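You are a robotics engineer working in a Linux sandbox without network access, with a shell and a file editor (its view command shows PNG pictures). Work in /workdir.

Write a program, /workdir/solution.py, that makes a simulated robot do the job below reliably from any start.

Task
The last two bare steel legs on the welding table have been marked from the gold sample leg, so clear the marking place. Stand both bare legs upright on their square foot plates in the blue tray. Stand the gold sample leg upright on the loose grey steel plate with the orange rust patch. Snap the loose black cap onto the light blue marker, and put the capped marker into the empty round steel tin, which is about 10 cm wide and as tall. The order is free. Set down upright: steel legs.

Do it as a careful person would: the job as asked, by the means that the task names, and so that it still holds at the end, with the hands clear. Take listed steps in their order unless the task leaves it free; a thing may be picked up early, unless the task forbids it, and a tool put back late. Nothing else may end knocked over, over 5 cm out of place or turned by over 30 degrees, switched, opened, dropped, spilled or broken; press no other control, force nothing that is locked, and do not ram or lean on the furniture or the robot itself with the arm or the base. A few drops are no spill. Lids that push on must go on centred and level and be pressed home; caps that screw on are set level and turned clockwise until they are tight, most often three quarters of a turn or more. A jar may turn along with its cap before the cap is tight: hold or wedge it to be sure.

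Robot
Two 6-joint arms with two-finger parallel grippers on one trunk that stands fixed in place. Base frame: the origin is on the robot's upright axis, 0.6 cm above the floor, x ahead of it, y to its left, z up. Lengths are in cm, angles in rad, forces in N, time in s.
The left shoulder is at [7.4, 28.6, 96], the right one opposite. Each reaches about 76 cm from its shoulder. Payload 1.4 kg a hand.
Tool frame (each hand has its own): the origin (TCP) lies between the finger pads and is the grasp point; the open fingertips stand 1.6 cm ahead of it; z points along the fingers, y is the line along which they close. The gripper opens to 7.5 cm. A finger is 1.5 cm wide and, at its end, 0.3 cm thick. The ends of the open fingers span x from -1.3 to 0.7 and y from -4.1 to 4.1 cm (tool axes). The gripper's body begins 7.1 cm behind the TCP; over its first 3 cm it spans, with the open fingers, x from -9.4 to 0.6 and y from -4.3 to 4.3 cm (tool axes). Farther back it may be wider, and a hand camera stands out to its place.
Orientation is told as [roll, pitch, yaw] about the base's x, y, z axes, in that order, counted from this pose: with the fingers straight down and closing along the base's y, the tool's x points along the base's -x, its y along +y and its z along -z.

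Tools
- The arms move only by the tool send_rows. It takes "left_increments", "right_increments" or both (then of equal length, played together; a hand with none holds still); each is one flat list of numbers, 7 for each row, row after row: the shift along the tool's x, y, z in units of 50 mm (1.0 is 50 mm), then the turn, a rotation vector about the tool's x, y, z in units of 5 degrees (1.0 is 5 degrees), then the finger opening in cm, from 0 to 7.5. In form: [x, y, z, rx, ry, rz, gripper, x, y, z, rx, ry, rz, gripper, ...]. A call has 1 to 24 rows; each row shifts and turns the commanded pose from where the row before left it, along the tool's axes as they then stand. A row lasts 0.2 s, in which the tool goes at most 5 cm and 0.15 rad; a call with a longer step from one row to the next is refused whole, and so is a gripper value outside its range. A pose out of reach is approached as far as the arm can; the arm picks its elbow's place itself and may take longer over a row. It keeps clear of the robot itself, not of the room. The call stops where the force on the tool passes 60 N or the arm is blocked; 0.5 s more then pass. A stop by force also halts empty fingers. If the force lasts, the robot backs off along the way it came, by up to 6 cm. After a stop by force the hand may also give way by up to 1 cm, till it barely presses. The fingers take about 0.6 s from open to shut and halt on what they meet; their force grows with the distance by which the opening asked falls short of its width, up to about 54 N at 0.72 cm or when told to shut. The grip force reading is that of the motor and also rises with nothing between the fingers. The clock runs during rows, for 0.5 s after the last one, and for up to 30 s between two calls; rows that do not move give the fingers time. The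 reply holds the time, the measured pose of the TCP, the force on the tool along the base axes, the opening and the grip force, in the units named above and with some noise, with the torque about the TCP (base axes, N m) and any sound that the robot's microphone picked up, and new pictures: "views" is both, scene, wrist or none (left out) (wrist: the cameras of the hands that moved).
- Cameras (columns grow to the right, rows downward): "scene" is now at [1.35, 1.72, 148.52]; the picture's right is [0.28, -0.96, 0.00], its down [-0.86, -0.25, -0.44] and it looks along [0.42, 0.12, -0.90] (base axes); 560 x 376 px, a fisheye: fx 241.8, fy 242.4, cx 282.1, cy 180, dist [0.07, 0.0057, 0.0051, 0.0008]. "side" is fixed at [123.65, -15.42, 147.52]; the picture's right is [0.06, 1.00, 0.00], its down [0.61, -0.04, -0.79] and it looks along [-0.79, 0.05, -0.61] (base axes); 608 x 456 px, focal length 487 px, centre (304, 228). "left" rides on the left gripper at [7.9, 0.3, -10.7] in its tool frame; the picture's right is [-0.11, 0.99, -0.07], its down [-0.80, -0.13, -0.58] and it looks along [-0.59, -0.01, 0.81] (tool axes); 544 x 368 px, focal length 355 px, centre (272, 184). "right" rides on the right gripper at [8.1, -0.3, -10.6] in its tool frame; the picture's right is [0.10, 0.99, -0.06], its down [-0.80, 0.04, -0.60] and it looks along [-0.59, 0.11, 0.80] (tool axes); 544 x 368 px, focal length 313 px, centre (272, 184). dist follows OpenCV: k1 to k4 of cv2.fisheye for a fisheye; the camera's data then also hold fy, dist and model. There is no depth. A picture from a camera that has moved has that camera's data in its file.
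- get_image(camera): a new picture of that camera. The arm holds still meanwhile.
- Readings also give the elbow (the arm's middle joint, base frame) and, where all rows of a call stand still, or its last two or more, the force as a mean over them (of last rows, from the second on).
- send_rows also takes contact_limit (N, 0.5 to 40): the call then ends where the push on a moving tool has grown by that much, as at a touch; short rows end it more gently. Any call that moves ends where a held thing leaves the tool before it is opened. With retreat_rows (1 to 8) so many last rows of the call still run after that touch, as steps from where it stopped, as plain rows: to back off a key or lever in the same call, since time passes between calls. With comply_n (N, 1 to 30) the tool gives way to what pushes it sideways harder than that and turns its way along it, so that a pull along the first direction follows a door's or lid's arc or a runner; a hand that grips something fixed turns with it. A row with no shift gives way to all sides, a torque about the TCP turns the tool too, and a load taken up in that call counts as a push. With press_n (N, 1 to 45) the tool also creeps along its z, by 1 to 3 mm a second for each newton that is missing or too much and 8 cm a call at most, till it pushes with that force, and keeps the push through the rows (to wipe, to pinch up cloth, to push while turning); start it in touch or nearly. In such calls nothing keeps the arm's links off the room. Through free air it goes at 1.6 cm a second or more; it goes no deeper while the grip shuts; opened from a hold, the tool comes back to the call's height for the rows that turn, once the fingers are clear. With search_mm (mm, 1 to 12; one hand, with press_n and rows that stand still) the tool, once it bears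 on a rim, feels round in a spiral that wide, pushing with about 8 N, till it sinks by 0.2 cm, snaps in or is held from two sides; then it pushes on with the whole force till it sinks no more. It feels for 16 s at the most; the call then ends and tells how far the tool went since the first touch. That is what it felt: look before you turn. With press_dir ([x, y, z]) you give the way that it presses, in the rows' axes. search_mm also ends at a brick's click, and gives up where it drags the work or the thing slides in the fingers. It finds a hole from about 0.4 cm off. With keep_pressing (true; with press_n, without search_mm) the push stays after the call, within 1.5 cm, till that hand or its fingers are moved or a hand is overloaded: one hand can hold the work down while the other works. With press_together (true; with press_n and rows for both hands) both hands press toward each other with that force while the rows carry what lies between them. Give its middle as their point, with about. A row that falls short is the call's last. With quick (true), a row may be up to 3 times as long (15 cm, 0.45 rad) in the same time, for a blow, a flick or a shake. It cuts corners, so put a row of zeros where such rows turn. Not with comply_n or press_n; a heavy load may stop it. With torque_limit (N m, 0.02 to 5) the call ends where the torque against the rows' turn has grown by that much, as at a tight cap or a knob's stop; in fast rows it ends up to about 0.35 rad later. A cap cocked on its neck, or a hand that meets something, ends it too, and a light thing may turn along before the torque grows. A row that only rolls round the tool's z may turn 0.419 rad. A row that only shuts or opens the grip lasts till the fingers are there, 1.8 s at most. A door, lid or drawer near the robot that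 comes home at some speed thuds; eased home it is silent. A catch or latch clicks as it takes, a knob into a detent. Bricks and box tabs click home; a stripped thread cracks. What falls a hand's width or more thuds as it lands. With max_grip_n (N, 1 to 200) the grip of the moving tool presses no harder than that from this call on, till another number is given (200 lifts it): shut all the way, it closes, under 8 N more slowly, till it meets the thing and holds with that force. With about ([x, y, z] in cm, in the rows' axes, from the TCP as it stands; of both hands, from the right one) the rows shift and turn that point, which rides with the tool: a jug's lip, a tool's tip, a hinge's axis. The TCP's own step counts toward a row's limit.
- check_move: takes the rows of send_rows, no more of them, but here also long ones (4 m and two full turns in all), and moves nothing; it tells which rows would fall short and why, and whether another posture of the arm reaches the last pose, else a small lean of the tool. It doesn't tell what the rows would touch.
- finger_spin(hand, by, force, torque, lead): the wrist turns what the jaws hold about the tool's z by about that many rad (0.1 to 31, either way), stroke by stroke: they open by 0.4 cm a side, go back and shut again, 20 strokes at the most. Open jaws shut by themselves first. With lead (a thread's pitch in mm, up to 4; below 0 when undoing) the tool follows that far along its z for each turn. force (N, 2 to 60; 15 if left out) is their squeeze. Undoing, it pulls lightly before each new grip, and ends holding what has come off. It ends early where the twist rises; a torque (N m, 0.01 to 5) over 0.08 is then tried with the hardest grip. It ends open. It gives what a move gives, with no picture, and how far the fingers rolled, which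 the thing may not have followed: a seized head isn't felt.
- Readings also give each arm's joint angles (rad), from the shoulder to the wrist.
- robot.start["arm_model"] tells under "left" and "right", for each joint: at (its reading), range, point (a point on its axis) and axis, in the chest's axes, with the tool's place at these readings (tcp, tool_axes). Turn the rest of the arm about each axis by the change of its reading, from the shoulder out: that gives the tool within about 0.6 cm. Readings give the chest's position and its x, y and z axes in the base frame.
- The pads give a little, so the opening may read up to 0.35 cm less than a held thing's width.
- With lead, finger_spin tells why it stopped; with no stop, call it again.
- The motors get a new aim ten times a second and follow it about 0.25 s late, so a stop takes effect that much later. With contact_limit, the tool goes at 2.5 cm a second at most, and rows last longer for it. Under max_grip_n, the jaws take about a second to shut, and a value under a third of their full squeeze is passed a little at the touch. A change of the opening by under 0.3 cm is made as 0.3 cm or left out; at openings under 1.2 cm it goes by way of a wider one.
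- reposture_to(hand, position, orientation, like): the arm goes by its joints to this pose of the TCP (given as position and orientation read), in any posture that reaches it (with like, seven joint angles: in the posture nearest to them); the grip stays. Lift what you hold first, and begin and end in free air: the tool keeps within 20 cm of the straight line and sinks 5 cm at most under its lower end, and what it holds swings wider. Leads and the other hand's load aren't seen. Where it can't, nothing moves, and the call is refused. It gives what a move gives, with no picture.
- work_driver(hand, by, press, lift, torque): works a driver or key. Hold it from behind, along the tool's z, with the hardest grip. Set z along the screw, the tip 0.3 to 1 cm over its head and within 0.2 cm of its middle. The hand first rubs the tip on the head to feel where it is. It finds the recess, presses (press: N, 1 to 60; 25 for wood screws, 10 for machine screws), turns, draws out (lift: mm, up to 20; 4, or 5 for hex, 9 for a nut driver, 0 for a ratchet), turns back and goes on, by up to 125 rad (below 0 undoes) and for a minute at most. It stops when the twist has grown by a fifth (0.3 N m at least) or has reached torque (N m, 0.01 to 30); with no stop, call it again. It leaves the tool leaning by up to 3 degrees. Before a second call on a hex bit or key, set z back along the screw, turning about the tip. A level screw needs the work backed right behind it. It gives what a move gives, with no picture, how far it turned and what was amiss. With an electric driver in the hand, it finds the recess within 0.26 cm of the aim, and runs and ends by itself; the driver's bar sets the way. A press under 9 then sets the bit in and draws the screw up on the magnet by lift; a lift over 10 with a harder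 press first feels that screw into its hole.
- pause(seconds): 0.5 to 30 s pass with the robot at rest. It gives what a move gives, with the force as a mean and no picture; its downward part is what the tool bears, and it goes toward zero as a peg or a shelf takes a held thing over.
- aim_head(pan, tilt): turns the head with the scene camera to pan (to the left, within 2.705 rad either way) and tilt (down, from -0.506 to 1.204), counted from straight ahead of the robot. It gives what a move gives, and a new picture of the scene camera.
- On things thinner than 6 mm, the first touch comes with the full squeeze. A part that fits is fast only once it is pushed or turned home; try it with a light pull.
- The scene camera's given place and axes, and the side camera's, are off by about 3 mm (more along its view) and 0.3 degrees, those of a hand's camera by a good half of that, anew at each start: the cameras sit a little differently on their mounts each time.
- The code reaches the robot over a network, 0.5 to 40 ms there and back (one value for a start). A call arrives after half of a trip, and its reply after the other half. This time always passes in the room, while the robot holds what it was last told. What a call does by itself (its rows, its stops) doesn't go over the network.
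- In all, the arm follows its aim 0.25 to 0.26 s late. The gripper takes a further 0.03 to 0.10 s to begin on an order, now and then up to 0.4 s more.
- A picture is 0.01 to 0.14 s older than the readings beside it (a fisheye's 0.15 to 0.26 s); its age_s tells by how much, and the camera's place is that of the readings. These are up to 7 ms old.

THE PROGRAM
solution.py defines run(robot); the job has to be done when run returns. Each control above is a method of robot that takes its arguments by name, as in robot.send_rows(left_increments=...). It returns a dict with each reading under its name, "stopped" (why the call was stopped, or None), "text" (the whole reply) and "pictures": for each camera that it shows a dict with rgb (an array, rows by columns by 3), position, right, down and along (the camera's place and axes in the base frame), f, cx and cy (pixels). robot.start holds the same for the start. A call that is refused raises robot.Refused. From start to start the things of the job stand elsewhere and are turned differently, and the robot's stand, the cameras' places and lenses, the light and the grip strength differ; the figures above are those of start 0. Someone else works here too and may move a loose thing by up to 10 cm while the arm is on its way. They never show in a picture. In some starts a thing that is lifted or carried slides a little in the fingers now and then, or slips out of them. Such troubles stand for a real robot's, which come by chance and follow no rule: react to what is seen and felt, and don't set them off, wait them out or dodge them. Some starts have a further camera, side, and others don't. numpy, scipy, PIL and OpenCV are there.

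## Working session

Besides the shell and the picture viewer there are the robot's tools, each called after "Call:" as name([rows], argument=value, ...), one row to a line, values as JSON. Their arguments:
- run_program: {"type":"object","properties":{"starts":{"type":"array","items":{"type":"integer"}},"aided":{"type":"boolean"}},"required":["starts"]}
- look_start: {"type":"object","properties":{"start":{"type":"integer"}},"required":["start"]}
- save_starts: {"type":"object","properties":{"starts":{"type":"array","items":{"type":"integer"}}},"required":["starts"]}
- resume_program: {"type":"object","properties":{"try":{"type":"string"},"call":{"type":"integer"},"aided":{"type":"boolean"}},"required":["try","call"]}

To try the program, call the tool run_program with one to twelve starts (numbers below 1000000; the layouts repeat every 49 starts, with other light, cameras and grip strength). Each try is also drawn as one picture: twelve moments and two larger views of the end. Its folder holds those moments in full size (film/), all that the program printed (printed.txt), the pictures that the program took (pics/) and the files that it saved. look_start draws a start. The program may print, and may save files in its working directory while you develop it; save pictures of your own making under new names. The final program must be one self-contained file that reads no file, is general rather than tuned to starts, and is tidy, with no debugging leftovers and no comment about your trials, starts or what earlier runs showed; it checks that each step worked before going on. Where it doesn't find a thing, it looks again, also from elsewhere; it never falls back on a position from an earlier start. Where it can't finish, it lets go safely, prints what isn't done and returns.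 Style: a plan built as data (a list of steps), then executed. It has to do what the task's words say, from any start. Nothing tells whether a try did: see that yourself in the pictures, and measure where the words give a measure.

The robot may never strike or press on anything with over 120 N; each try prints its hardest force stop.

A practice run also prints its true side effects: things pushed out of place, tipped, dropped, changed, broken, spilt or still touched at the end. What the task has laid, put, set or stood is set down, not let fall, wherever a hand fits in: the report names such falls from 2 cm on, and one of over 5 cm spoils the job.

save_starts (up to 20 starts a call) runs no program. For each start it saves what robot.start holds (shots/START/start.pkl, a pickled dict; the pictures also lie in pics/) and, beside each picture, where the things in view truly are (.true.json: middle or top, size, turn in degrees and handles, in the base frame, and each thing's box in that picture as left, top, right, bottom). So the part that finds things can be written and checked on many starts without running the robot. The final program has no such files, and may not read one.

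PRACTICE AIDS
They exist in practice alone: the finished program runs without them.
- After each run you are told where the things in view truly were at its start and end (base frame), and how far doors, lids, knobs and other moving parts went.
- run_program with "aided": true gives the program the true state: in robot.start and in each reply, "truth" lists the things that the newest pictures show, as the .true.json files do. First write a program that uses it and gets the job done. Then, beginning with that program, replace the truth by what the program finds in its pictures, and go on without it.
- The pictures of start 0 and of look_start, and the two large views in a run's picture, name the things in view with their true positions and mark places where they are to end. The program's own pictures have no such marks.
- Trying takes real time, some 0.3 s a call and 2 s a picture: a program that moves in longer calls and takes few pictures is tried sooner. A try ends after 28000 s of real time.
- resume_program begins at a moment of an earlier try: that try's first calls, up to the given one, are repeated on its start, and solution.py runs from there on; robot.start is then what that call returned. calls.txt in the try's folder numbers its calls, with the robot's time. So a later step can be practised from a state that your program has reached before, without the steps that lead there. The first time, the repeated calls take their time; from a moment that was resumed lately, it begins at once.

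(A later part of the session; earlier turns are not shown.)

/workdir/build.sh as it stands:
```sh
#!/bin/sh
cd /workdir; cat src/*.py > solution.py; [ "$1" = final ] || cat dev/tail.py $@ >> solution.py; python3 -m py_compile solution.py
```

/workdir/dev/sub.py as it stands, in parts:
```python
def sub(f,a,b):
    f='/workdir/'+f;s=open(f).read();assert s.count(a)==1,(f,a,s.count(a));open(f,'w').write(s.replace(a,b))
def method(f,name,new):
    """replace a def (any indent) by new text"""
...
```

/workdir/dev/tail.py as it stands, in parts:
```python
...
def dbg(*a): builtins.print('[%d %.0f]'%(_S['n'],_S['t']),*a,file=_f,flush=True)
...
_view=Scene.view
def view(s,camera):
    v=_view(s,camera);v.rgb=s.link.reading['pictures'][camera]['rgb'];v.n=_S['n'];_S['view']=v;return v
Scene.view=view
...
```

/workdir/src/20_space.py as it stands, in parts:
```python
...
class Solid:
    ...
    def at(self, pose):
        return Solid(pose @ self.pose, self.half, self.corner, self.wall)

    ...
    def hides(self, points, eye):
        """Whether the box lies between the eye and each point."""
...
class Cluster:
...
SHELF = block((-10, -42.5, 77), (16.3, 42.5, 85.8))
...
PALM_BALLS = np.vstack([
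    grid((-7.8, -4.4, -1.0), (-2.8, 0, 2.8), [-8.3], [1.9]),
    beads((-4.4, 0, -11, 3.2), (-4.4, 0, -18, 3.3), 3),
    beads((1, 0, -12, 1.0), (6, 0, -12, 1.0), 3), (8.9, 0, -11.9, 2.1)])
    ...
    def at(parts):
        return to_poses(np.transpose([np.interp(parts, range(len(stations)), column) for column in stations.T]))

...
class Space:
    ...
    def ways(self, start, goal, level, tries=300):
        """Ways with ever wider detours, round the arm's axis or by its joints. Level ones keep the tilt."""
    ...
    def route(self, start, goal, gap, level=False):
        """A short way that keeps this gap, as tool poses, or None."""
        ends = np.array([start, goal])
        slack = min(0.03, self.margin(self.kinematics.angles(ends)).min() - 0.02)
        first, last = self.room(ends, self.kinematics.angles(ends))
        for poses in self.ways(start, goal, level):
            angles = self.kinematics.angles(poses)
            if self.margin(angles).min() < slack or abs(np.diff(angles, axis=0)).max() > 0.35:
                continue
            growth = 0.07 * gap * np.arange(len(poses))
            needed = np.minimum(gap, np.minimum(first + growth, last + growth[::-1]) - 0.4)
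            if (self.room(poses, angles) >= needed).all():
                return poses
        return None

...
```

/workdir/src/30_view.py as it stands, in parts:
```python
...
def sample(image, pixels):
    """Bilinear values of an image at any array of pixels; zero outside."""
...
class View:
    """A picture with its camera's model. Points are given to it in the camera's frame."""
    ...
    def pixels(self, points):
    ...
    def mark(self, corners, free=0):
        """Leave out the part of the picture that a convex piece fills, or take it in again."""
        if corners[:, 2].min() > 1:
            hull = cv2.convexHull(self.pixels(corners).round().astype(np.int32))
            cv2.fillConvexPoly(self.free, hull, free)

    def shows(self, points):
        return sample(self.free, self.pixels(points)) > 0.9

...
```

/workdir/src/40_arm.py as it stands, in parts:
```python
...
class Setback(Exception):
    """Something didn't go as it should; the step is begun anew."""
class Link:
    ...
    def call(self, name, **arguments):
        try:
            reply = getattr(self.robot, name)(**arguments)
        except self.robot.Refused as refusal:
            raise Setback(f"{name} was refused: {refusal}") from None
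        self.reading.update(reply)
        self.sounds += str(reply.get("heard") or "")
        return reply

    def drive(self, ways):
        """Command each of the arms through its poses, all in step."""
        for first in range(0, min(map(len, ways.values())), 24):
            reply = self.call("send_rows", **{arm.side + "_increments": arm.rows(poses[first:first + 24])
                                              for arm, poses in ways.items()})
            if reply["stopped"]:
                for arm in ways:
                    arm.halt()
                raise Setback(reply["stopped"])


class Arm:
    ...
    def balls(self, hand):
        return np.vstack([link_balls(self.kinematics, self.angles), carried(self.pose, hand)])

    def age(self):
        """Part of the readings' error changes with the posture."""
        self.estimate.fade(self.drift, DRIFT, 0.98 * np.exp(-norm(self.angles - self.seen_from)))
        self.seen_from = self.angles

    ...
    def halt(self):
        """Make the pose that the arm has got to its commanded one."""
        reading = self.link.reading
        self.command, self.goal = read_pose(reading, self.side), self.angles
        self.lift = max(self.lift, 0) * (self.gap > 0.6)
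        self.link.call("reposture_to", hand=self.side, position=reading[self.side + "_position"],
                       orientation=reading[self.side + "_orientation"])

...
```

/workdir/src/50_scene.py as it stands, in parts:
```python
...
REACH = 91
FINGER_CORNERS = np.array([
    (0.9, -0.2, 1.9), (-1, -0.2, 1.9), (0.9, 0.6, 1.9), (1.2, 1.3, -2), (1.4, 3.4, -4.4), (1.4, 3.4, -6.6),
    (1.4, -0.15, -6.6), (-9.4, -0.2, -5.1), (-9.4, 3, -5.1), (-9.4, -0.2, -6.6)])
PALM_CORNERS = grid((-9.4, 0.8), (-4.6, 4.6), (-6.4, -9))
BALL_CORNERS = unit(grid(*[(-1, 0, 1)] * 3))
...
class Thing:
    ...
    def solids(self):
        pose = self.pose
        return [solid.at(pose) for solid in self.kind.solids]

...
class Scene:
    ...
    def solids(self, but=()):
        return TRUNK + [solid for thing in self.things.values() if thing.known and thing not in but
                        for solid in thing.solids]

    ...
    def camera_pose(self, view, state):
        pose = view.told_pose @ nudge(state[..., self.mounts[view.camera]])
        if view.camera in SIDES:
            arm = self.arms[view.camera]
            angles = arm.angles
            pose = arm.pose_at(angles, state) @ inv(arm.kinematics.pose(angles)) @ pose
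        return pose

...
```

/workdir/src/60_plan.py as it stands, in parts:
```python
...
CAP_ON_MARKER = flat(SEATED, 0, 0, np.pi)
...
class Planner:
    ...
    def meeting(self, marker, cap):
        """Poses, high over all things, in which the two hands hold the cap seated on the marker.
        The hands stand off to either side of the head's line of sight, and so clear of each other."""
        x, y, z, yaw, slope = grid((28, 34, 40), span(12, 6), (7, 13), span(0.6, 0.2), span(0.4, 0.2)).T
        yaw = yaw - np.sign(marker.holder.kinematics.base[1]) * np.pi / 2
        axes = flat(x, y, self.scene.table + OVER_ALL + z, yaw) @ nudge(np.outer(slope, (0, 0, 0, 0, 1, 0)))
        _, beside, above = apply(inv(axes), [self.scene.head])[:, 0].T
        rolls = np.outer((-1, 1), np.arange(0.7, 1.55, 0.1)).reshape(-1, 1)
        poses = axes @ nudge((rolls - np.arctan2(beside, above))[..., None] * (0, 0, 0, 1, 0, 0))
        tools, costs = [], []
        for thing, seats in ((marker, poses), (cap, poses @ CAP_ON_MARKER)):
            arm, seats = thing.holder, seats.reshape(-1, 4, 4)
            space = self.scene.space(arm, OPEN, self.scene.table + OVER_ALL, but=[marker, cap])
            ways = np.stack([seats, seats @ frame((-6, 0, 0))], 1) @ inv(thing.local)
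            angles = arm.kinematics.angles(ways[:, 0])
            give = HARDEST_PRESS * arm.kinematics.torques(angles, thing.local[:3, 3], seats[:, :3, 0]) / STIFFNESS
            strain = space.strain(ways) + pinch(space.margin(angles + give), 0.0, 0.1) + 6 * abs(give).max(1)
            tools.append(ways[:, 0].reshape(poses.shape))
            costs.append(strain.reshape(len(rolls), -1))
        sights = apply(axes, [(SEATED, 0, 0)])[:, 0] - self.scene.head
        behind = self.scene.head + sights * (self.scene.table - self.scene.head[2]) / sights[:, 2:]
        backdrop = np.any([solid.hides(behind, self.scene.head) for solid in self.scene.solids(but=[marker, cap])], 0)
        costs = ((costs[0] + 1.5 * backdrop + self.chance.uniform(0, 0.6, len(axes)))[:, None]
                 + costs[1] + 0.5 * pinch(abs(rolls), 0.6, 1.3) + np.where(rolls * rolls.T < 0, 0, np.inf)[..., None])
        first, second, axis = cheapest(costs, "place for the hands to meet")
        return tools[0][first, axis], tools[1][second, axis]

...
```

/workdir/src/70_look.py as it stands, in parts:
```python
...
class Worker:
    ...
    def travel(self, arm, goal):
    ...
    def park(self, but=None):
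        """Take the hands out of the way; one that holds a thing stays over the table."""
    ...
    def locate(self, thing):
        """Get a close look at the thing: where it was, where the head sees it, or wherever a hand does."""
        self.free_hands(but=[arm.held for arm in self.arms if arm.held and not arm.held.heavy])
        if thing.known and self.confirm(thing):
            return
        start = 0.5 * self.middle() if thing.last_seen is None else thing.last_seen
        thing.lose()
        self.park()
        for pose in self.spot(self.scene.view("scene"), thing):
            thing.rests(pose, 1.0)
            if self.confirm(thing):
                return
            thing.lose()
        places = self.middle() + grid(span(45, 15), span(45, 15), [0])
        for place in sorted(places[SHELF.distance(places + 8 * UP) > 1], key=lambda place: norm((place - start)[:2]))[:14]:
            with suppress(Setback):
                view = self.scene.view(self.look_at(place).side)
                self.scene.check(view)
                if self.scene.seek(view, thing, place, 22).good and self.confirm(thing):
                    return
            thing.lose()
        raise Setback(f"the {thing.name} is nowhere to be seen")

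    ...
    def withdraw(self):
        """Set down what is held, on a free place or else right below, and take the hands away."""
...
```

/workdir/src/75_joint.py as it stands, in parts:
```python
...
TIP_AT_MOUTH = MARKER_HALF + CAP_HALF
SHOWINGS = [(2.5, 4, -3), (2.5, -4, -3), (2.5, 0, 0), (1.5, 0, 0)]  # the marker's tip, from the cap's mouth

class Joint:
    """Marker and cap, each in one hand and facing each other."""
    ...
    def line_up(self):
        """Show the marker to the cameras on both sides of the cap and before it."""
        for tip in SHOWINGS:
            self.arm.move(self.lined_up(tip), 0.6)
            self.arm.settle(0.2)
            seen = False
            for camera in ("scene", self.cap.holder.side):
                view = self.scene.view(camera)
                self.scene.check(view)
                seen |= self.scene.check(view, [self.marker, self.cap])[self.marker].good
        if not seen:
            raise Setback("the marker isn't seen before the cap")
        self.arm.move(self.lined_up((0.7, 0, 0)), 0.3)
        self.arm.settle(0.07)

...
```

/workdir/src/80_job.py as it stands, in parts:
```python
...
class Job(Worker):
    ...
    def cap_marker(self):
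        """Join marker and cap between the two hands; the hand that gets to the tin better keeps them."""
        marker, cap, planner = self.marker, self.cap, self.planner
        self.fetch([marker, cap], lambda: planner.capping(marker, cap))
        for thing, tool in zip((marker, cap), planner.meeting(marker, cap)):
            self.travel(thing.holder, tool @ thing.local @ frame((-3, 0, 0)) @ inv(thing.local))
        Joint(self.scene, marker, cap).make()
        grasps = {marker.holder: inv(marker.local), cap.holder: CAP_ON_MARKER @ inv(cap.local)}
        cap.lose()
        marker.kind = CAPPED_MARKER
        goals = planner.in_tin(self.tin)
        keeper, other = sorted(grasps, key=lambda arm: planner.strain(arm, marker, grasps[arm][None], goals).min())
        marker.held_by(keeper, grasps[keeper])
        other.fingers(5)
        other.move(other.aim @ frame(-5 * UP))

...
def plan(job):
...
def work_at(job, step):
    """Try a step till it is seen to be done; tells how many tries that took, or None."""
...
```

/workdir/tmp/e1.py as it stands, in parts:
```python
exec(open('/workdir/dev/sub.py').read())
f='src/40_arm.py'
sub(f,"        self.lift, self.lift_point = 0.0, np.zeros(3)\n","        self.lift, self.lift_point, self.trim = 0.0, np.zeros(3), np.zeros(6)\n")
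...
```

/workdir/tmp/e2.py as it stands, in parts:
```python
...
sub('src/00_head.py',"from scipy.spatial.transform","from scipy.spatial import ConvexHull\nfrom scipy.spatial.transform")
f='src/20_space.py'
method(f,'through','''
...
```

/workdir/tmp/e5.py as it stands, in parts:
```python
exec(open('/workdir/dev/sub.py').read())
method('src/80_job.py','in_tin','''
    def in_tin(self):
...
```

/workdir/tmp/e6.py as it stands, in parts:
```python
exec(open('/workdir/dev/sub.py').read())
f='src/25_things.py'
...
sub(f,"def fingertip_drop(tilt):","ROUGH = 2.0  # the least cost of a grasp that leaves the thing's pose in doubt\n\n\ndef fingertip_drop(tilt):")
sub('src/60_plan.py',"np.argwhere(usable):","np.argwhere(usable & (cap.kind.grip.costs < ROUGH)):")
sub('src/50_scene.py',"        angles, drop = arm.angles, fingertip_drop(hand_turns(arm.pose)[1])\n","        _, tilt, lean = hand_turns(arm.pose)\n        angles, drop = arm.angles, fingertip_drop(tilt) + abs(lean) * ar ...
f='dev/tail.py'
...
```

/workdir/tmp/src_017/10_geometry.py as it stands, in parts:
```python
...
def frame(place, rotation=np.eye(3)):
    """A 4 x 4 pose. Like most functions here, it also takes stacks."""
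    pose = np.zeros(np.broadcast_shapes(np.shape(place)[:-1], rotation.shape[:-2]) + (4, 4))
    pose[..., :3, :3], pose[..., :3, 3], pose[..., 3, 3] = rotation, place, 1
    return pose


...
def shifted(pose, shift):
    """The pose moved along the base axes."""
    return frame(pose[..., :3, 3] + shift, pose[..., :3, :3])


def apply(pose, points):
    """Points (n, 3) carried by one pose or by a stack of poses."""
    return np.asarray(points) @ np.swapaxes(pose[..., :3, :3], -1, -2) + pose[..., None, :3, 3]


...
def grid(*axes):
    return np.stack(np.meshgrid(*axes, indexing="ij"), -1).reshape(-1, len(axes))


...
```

View /workdir/tmp/m.jpg

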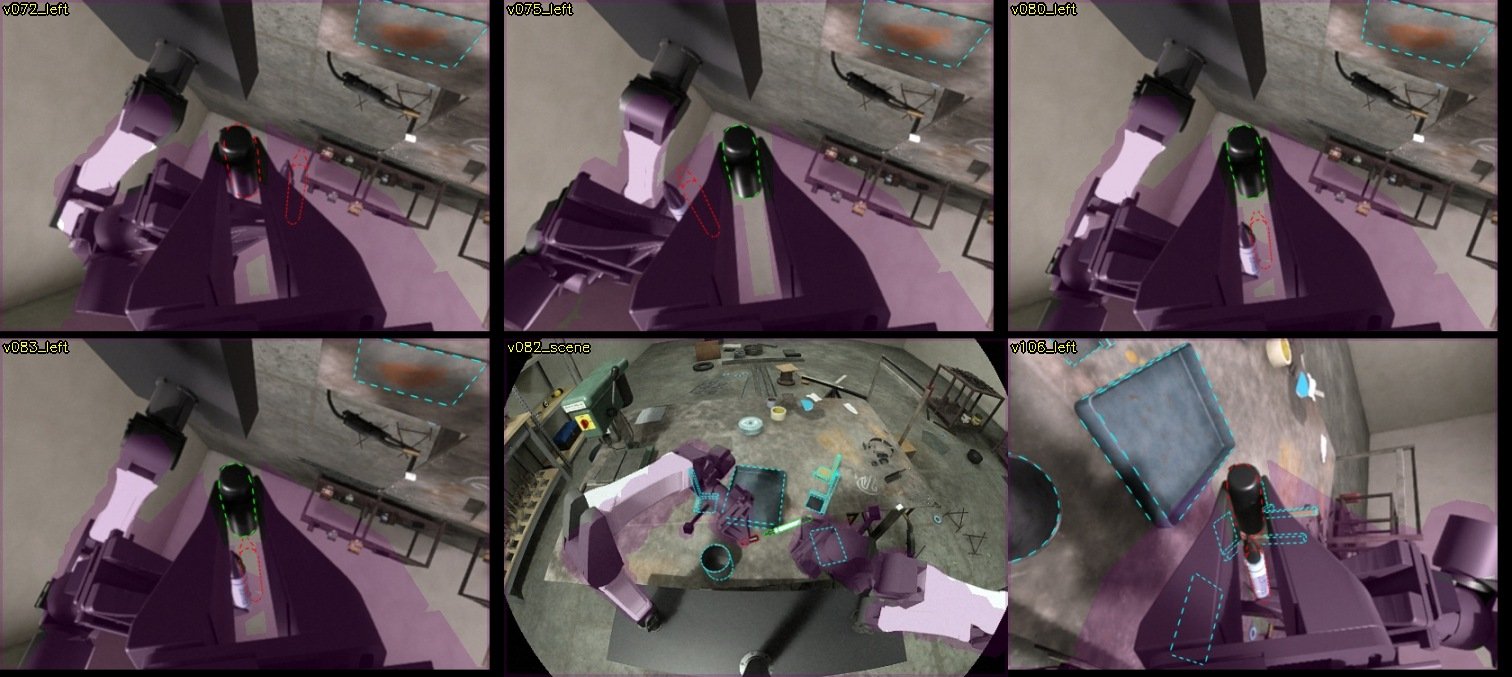

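```bash
cd /workdir && dev/o.sh 020_start0 27 31 150; cat > tmp/ed.py <<'E'
exec(open('/workdir/dev/sub.py').read())
C='src/50_scene.py'
sub(C,'''FINGER_CORNERS = np.array([
    (0.9, -0.2, 1.9), (-1, -0.2, 1.9), (0.9, 0.6, 1.9), (1.2, 1.3, -2), (1.4, 3.4, -4.4), (1.4, 3.4, -6.6),
    (1.4, -0.15, -6.6), (-9.4, -0.2, -5.1), (-9.4, 3, -5.1), (-9.4, -0.2, -6.6)])
''','''FINGER_HULLS = [np.vstack([grid((0.9, -1), (-0.1, 0.55), [1.9]), grid((1.1, -4.5), (-0.1, 1.0), [-1.2])]),
                np.vstack([grid((1.1, -4.5), (-0.1, 1.0), [-1.2]), grid([1.4], (-0.1, 3), (-4.3, -6.6)),
                           grid([-9.4], (-0.1, 3), (-5.1, -6.6))])]
''')
method(C,'view','''
    def view(self, camera, in_front=()):
        """A new picture, with the robot's own parts left out, except behind the things known to be in front."""
        view = View(camera, self.link.call("get_image", camera=camera)["pictures"][camera])
        to_camera = inv(self.camera_pose(view, self.estimate.mean))
        own = self.arms.get(camera)
        for near in (False, True):
            for arm in (arm for arm in self.arms.values() if (arm is own) == near):
                arm.age()
                fingers = [(hull + (0, arm.gap / 2, 0)) * (1, sign, 1) for hull in FINGER_HULLS for sign in (-1, 1)]
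                for corners in fingers + [PALM_CORNERS]:
                    view.mark(apply(to_camera @ arm.pose, corners))
                for ball in arm.balls(PALM_BALLS)[:6 if near else None]:
                    view.mark(apply(to_camera, ball[:3] + min(ball[3], 5) * BALL_CORNERS))
            for thing in (thing for thing in in_front if (thing.holder is own) == near):
                length, width, _ = thing.kind.solids[0].half + (0.4 if near else 1.0)
                start = -length if near else inv(thing.local)[0, 3] + 1.6
                view.mark(apply(to_camera @ thing.pose, grid((start, length), (-width, width), (-width, width))), free=1)
        top = apply(to_camera, grid(range(0, 80, 2), range(-60, 40, 2), [self.table]))
        top = top[view.shows(top) & ~SHELF.at(to_camera).hides(top, np.zeros(3))]
        if len(top):
            view.table_colour = np.median(sample(view.colour, view.pixels(top)), 0)
        return view
''')
A='src/40_arm.py'
sub(A,'''            if reply["stopped"]:
                for arm in ways:
                    arm.halt()
                raise Setback(reply["stopped"])''','''            if reply["stopped"] or "out of reach" in reply["text"]:
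                for arm in ways:
                    arm.halt()
                raise Setback(reply["stopped"] or "a pose was out of reach")''')
sub('src/20_space.py','''        for poses in self.ways(start, goal, level):''','''        for poses in self.ways(start, goal, level) if last > -0.7 else ():''')
J='src/75_joint.py'
sub(J,'[(2.5, 4, -3), (2.5, -4, -3),','[(2.5, 5, -4.5), (2.5, -5, -4.5),')
sub(J,'self.scene.view(camera)','self.scene.view(camera, [self.marker, self.cap])')
sub('src/80_job.py','''        for thing, tool in zip(''','''        self.park()
        for thing, tool in zip(''')
P='src/60_plan.py'
sub(P,'''        for thing, seats in ((marker, poses), (cap, poses @ CAP_ON_MARKER)):''','''        for thing, seats, play in ((marker, poses, 4), (cap, poses @ CAP_ON_MARKER, 0)):''')
sub(P,'''np.stack([seats, seats @ frame((-6, 0, 0))], 1) @ inv(thing.local)''','''seats[:, None] @ frame([(0, 0, 0), *grid([-5], {-play, play}, {-play, play})]) @ inv(thing.local)'''.replace('{-play, play}','np.unique([-play, play])').replace('np.unique([-play, play]), np.unique([-play, play])','play, play'))
sub(P,'(marker, poses, 4), (cap, poses @ CAP_ON_MARKER, 0)','(marker, poses, (-4, 4)), (cap, poses @ CAP_ON_MARKER, [])')
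sub('src/80_job.py','''        for thing, tool in zip((marker, cap), planner.meeting(marker, cap)):
            self.travel(thing.holder, tool @ thing.local @ frame((-3, 0, 0)) @ inv(thing.local))
''','''        with_marker, with_cap = planner.meeting(marker, cap)
        self.travel(cap.holder, with_cap)
        self.travel(marker.holder, shifted(with_marker, -6 * (with_marker @ marker.local)[:3, 0]))
''')
sub('dev/tail.py','''def view(s,camera):
    v=_view(s,camera)''','''def view(s,camera,*a):
    v=_view(s,camera,*a)''')
sub('dev/tail.py',"    return r\nLink.call","    if 'out of reach' in r['text']: dbg('SHORT',[l for l in r['text'].split('\\n') if 'out of reach' in l][0][-120:])\n    return r\nLink.call")
E
python3 tmp/ed.py; cat > dev/x_two.py <<'E'
@experiment
def _(job):
    P=Joint.press;n=[0]
    def press(s):
        n[0]+=1
        if n[0]<3: raise Setback('dry')
        P(s)
    Joint.press=press
    for st in plan(job)[2:4]:
        r=work_at(job,st);dbg('RESULT',st.name,r)
        if r is None: break
    job.withdraw()
E
./build.sh dev/x_two.py; cat > dev/c.sh <<'E'
for d in /workdir/runs/$1_start*; do echo == ${d##*_}; grep "TRUE\|PRINT\|HEARD\|STOP\|SHORT\|blue \|Error" $d/out.txt | grep -v ": dry\|check\|seek\|locate\|> " | sed 's/  */ /g; s/snap the cap onto the marker//; s/put the capped marker into the tin/STOW/; s/TRUE //; s/ [0-9]*\]/]/; s/est-true/e/; s/stand the //' | cut -c1-120; done
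E
```

```text
[28 63] check right z71.3 tray 81% 0.52 e0.2/0 | marker 100% 0.24!! e5.9/0 | gold 16% 0.46 e0.2/1 | first 32% 0.55 e0.1/0 | second 66% 0.49 e0.1/0 | c
[28 63]   seek moved marker by [6.09 0.01] to [ 52.14 -15.39  71.95]
[28 63]   seek right z71.3 tray 81% 0.52 e0.2/0 | marker 100% 0.65 e0.3/0 | gold 16% 0.46 e0.2/1 | first 32% 0.55 e0.1/0 | second 66% 0.49 e0.1/0 | ca
[28 63]     taper 1.0  e0.1/0
[30 69] check right z71.3 tray 75% 0.49 e0.2/0 | marker 100% 0.63 e0.3/0 | gold 36% 0.52 e0.2/1 | first 100% 0.55 e0.0/0 | tin 62% 0.57 e0.2/0 | cap 1
[30 69]     taper 0.3  e0.3/0
[30 69] > locate cap
```

Call:
run_program(starts=[0,3,9,41], aided=true)

```text
start 0: the program ran to its end; ended at 492 s after 196 calls; force stops 0; side effects: none; picture: runs/021_start0/film.png
truly, at the start (base frame, cm): fresh steel leg middle [57.6, -26.6, 80.3], turned 63.0 degrees; blue steel tray top [60.6, 0.9, 71.7], turned 171.0 degrees; marked steel leg middle [56.8, 22.5, 80.3], turned 179.0 degrees; gold sample leg middle [75.5, -34.0, 80.3], turned -34.0 degrees; rusty plate middle [36.8, -28.0, 71.7], turned 10.0 degrees; marker middle [45.9, -15.1, 72.1], turned -89.0 degrees; quench tin middle [28.2, 14.0, 76.4], turned 45.0 degrees; marker cap middle [37.6, -6.5, 72.1], turned -86.0 degrees; blue steel tray middle [60.6, 0.9, 73.4], turned 171.0 degrees
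truly, at the end (base frame, cm): fresh steel leg middle [57.6, -26.6, 80.3], turned 63.0 degrees; blue steel tray top [60.6, 0.9, 71.7], turned 171.0 degrees; marked steel leg middle [56.8, 22.5, 80.3], turned 179.0 degrees; gold sample leg middle [75.5, -34.0, 80.3], turned -34.0 degrees; rusty plate middle [36.8, -28.0, 71.7], turned 10.0 degrees; marker middle [27.7, 13.5, 77.1], turned 24.0 degrees; quench tin middle [28.1, 13.4, 76.4], turned 45.0 degrees
truly, parts that move: drill switch turns from 0 (shut) to 90 (open) degrees: 0 at the start, 0 to 0 on the way, 0 at the end; drill chuck turns from 0 (shut) to 360 (open) degrees: 0 at the start, 0 to 0 on the way, 0 at the end

start 3: the program ran to its end; ended at 524 s after 210 calls; force stops 0; side effects: none; picture: runs/021_start3/film.png
truly, at the start (base frame, cm): fresh steel leg middle [62.1, -25.8, 81.8], turned 20.0 degrees; blue steel tray top [73.6, -1.8, 73.2], turned 118.0 degrees; marked steel leg middle [54.4, 34.8, 81.8], turned 76.0 degrees; gold sample leg middle [74.1, -32.1, 81.8], turned -108.0 degrees; rusty plate middle [36.1, -17.0, 73.2], turned -42.0 degrees; marker middle [43.4, 0.0, 73.6], turned -75.0 degrees; quench tin middle [27.0, 15.8, 77.9], turned -28.0 degrees; marker cap middle [35.7, 5.5, 73.6], turned -91.0 degrees; tape scrap middle [47.1, -58.8, 73.1], its own corners [[45.4, -57.5, 72.9], [46.5, -60.9, 73.4], [48.8, -60.1, 73.4], [47.7, -56.7, 72.9]], 100% lying open
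truly, at the end (base frame, cm): fresh steel leg middle [62.1, -25.8, 81.8], turned 20.0 degrees; blue steel tray top [73.6, -1.8, 73.2], turned 118.0 degrees; marked steel leg middle [54.4, 34.8, 81.8], turned 76.0 degrees; gold sample leg middle [74.1, -32.1, 81.8], turned -108.0 degrees; rusty plate middle [36.1, -17.0, 73.2], turned -42.0 degrees; marker middle [26.9, 14.9, 79.6], turned -72.0 degrees; quench tin middle [27.0, 15.8, 77.9], turned -28.0 degrees
truly, parts that move: torch trigger slides from 0 (shut) to 5 (open) mm: -0 at the start, -0 to -0 on the way, -0 at the end

start 9: the program ran to its end; ended at 443 s after 188 calls; force stops 0; side effects: none; picture: runs/021_start9/film.png
truly, at the start (base frame, cm): fresh steel leg middle [61.1, -15.2, 81.6], turned -17.0 degrees; blue steel tray top [70.5, 15.6, 72.9], turned 82.0 degrees; marked steel leg middle [53.6, 42.8, 81.6], turned -52.0 degrees; gold sample leg middle [80.0, -16.5, 81.6], turned -76.0 degrees; rusty plate middle [41.1, -10.9, 72.9], turned 164.0 degrees; marker middle [45.3, 8.3, 73.3], turned -73.0 degrees; quench tin middle [25.1, 21.3, 77.7], turned -76.0 degrees; marker cap middle [34.9, 13.7, 73.4], turned -84.0 degrees; tape scrap middle [54.5, -48.6, 72.9], its own corners [[52.7, -47.5, 72.7], [54.2, -50.7, 73.2], [56.4, -49.7, 73.2], [54.8, -46.5, 72.7]], 100% lying open
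truly, at the end (base frame, cm): fresh steel leg middle [61.1, -15.2, 81.6], turned -17.0 degrees; blue steel tray top [70.5, 15.6, 72.9], turned 82.0 degrees; marked steel leg middle [53.6, 42.8, 81.6], turned -52.0 degrees; gold sample leg middle [80.0, -16.5, 81.6], turned -76.0 degrees; rusty plate middle [41.1, -10.9, 72.9], turned 164.0 degrees; marker middle [25.4, 19.3, 79.9], turned -71.0 degrees; quench tin middle [25.1, 21.3, 77.7], turned -76.0 degrees
truly, parts that move: torch trigger slides from 0 (shut) to 5 (open) mm: -0 at the start, -0 to -0 on the way, -0 at the end

start 41: the program ran to its end; ended at 539 s after 217 calls; force stops 0; side effects: none; picture: runs/021_start41/film.png
truly, at the start (base frame, cm): fresh steel leg middle [29.6, -46.0, 80.8], turned 62.0 degrees; blue steel tray top [61.2, -45.6, 72.1], turned 45.0 degrees; marked steel leg middle [73.9, -5.0, 80.8], turned 43.0 degrees; gold sample leg middle [33.0, -60.1, 80.8], turned 135.0 degrees; rusty plate middle [18.2, -35.2, 72.1], turned 113.0 degrees; marker middle [33.9, -30.4, 72.5], turned -118.0 degrees; quench tin middle [45.7, -6.8, 76.9], turned -4.0 degrees; marker cap middle [31.7, -20.1, 72.6], turned -136.0 degrees; blue steel tray middle [61.2, -45.6, 73.9], turned 45.0 degrees
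truly, at the end (base frame, cm): fresh steel leg middle [29.6, -46.0, 80.8], turned 62.0 degrees; blue steel tray top [61.2, -45.6, 72.1], turned 45.0 degrees; marked steel leg middle [73.9, -5.0, 80.8], turned 43.0 degrees; gold sample leg middle [33.0, -60.1, 80.8], turned 135.0 degrees; rusty plate middle [18.2, -35.2, 72.1], turned 113.0 degrees; marker middle [46.0, -7.3, 77.5], turned -71.0 degrees; quench tin middle [45.7, -6.8, 76.9], turned -4.0 degrees; tape scrap middle [-5.7, -73.6, 72.0], its own corners [[-6.0, -71.5, 71.9], [-7.6, -74.7, 72.4], [-5.4, -75.7, 72.4], [-3.9, -72.6, 71.9]], 100% lying open; slotted angle iron middle [3.7, -84.1, 73.1], turned -73.0 degrees; torch trigger middle [-19.2, -70.5, 60.9], slid to -0.0 (shut 0.0, open 0.5); welding torch middle [-18.3, -73.0, 60.9], turned -136.0 degrees
truly, parts that move: torch trigger slides from 0 (shut) to 5 (open) mm: -0 at the start, -0 to -0 on the way, -0 at the end
```

```bash
cd /workdir && sh dev/c.sh 021
```

```text
== start0
[64] line_up 15 [ 9.12 -0.24 0.03] e [ 0.11 0.22 -0.06] 
[66] insert 1 [ 5.67 -0.33 0.18] e [0.07 0.09 0.08] 
[97] line_up 20 [ 9.13 0. -0.02] e [ 0.2 -0.03 0.09] 
[105] insert 7 [5.56 0.04 0.2 ] e [0.01 0.1 0.17] 
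[137] line_up 21 [ 9.13 -0.22 0.16] e [ 0.16 0.2 -0.2 ] 
[146] insert 8 [ 5.59 -0.4 0.3 ] e [-0. -0.15 -0.15] 
[156] HEARD snap
[161] press 14 [ 5.4 -0.24 0.12] e [ 0.18 -0.26 -0.14] 
[194] blue 2.08
== start3
[73] line_up 21 [9.66 0.24 0.47] e [-0.11 0.03 -0.14] 
[84] insert 10 [5.64 0.18 0.23] e [-0.23 -0.09 -0.08] 
[122] line_up 26 [9.42 0.28 0.19] e [-0.07 -0.14 -0.12] 
[130] insert 7 [5.58 0.18 0.32] e [-0.18 0.01 -0.22] 
[164] line_up 23 [9.27 0.1 0.13] e [ 0.04 -0.11 -0.24] 
[166] insert 1 [5.55 0.2 0.23] e [-0.07 -0.01 -0.17] 
[171] HEARD snap
[175] press 8 [5.45 0.16 0.28] e [ 0.06 0. -0.2 ] 
[208] blue 2.42
== start41
[77] line_up 21 [ 9.28 0.11 -0.24] e [ 0.11 -0.2 0.2 ] 
[83] insert 5 [5.47 1.11 0. ] e [ 0.04 -0.29 0.23] 
[118] line_up 24 [ 9.26 -0.02 -0.2 ] e [ 0.13 -0.01 0.25] 
[121] insert 2 [ 5.64 -0.2 0.09] e [ 0.07 -0.04 0.25] 
[156] line_up 23 [ 9.15 -0.23 0.09] e [ 0.19 0.05 -0.07] 
[164] insert 7 [ 5.59 -0.29 0.04] e [ 0.11 0.06 -0.09] 
[171] HEARD snap
[175] press 10 [ 5.5 -0.09 -0.12] e [ 0.16 -0.14 0.01] 
[209] blue 0.50
[215] blue 1.81
== start9
[73] line_up 18 [ 9.19 -0. 0.06] e [ 0.13 0. -0.12] 
[75] insert 1 [ 5.6 -0.15 0.23] e [-0.06 -0.04 -0.01] 
[107] line_up 22 [9.25 0.11 0.11] e [ 0.17 -0.04 -0.09] 
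[109] insert 1 [ 5.62 -0.19 0.22] e [-0. 0.04 -0.09] 
[135] line_up 16 [ 9.03 -0.01 0.23] e [ 0.27 0. -0.22] 
[137] insert 1 [ 5.62 -0.15 0.17] e [ 0.01 -0.06 -0.03] 
[147] HEARD snap
[152] press 14 [ 5.48 -0.07 0.24] e [ 0.16 -0.02 -0.1 ] 
[186] blue 2.37
```

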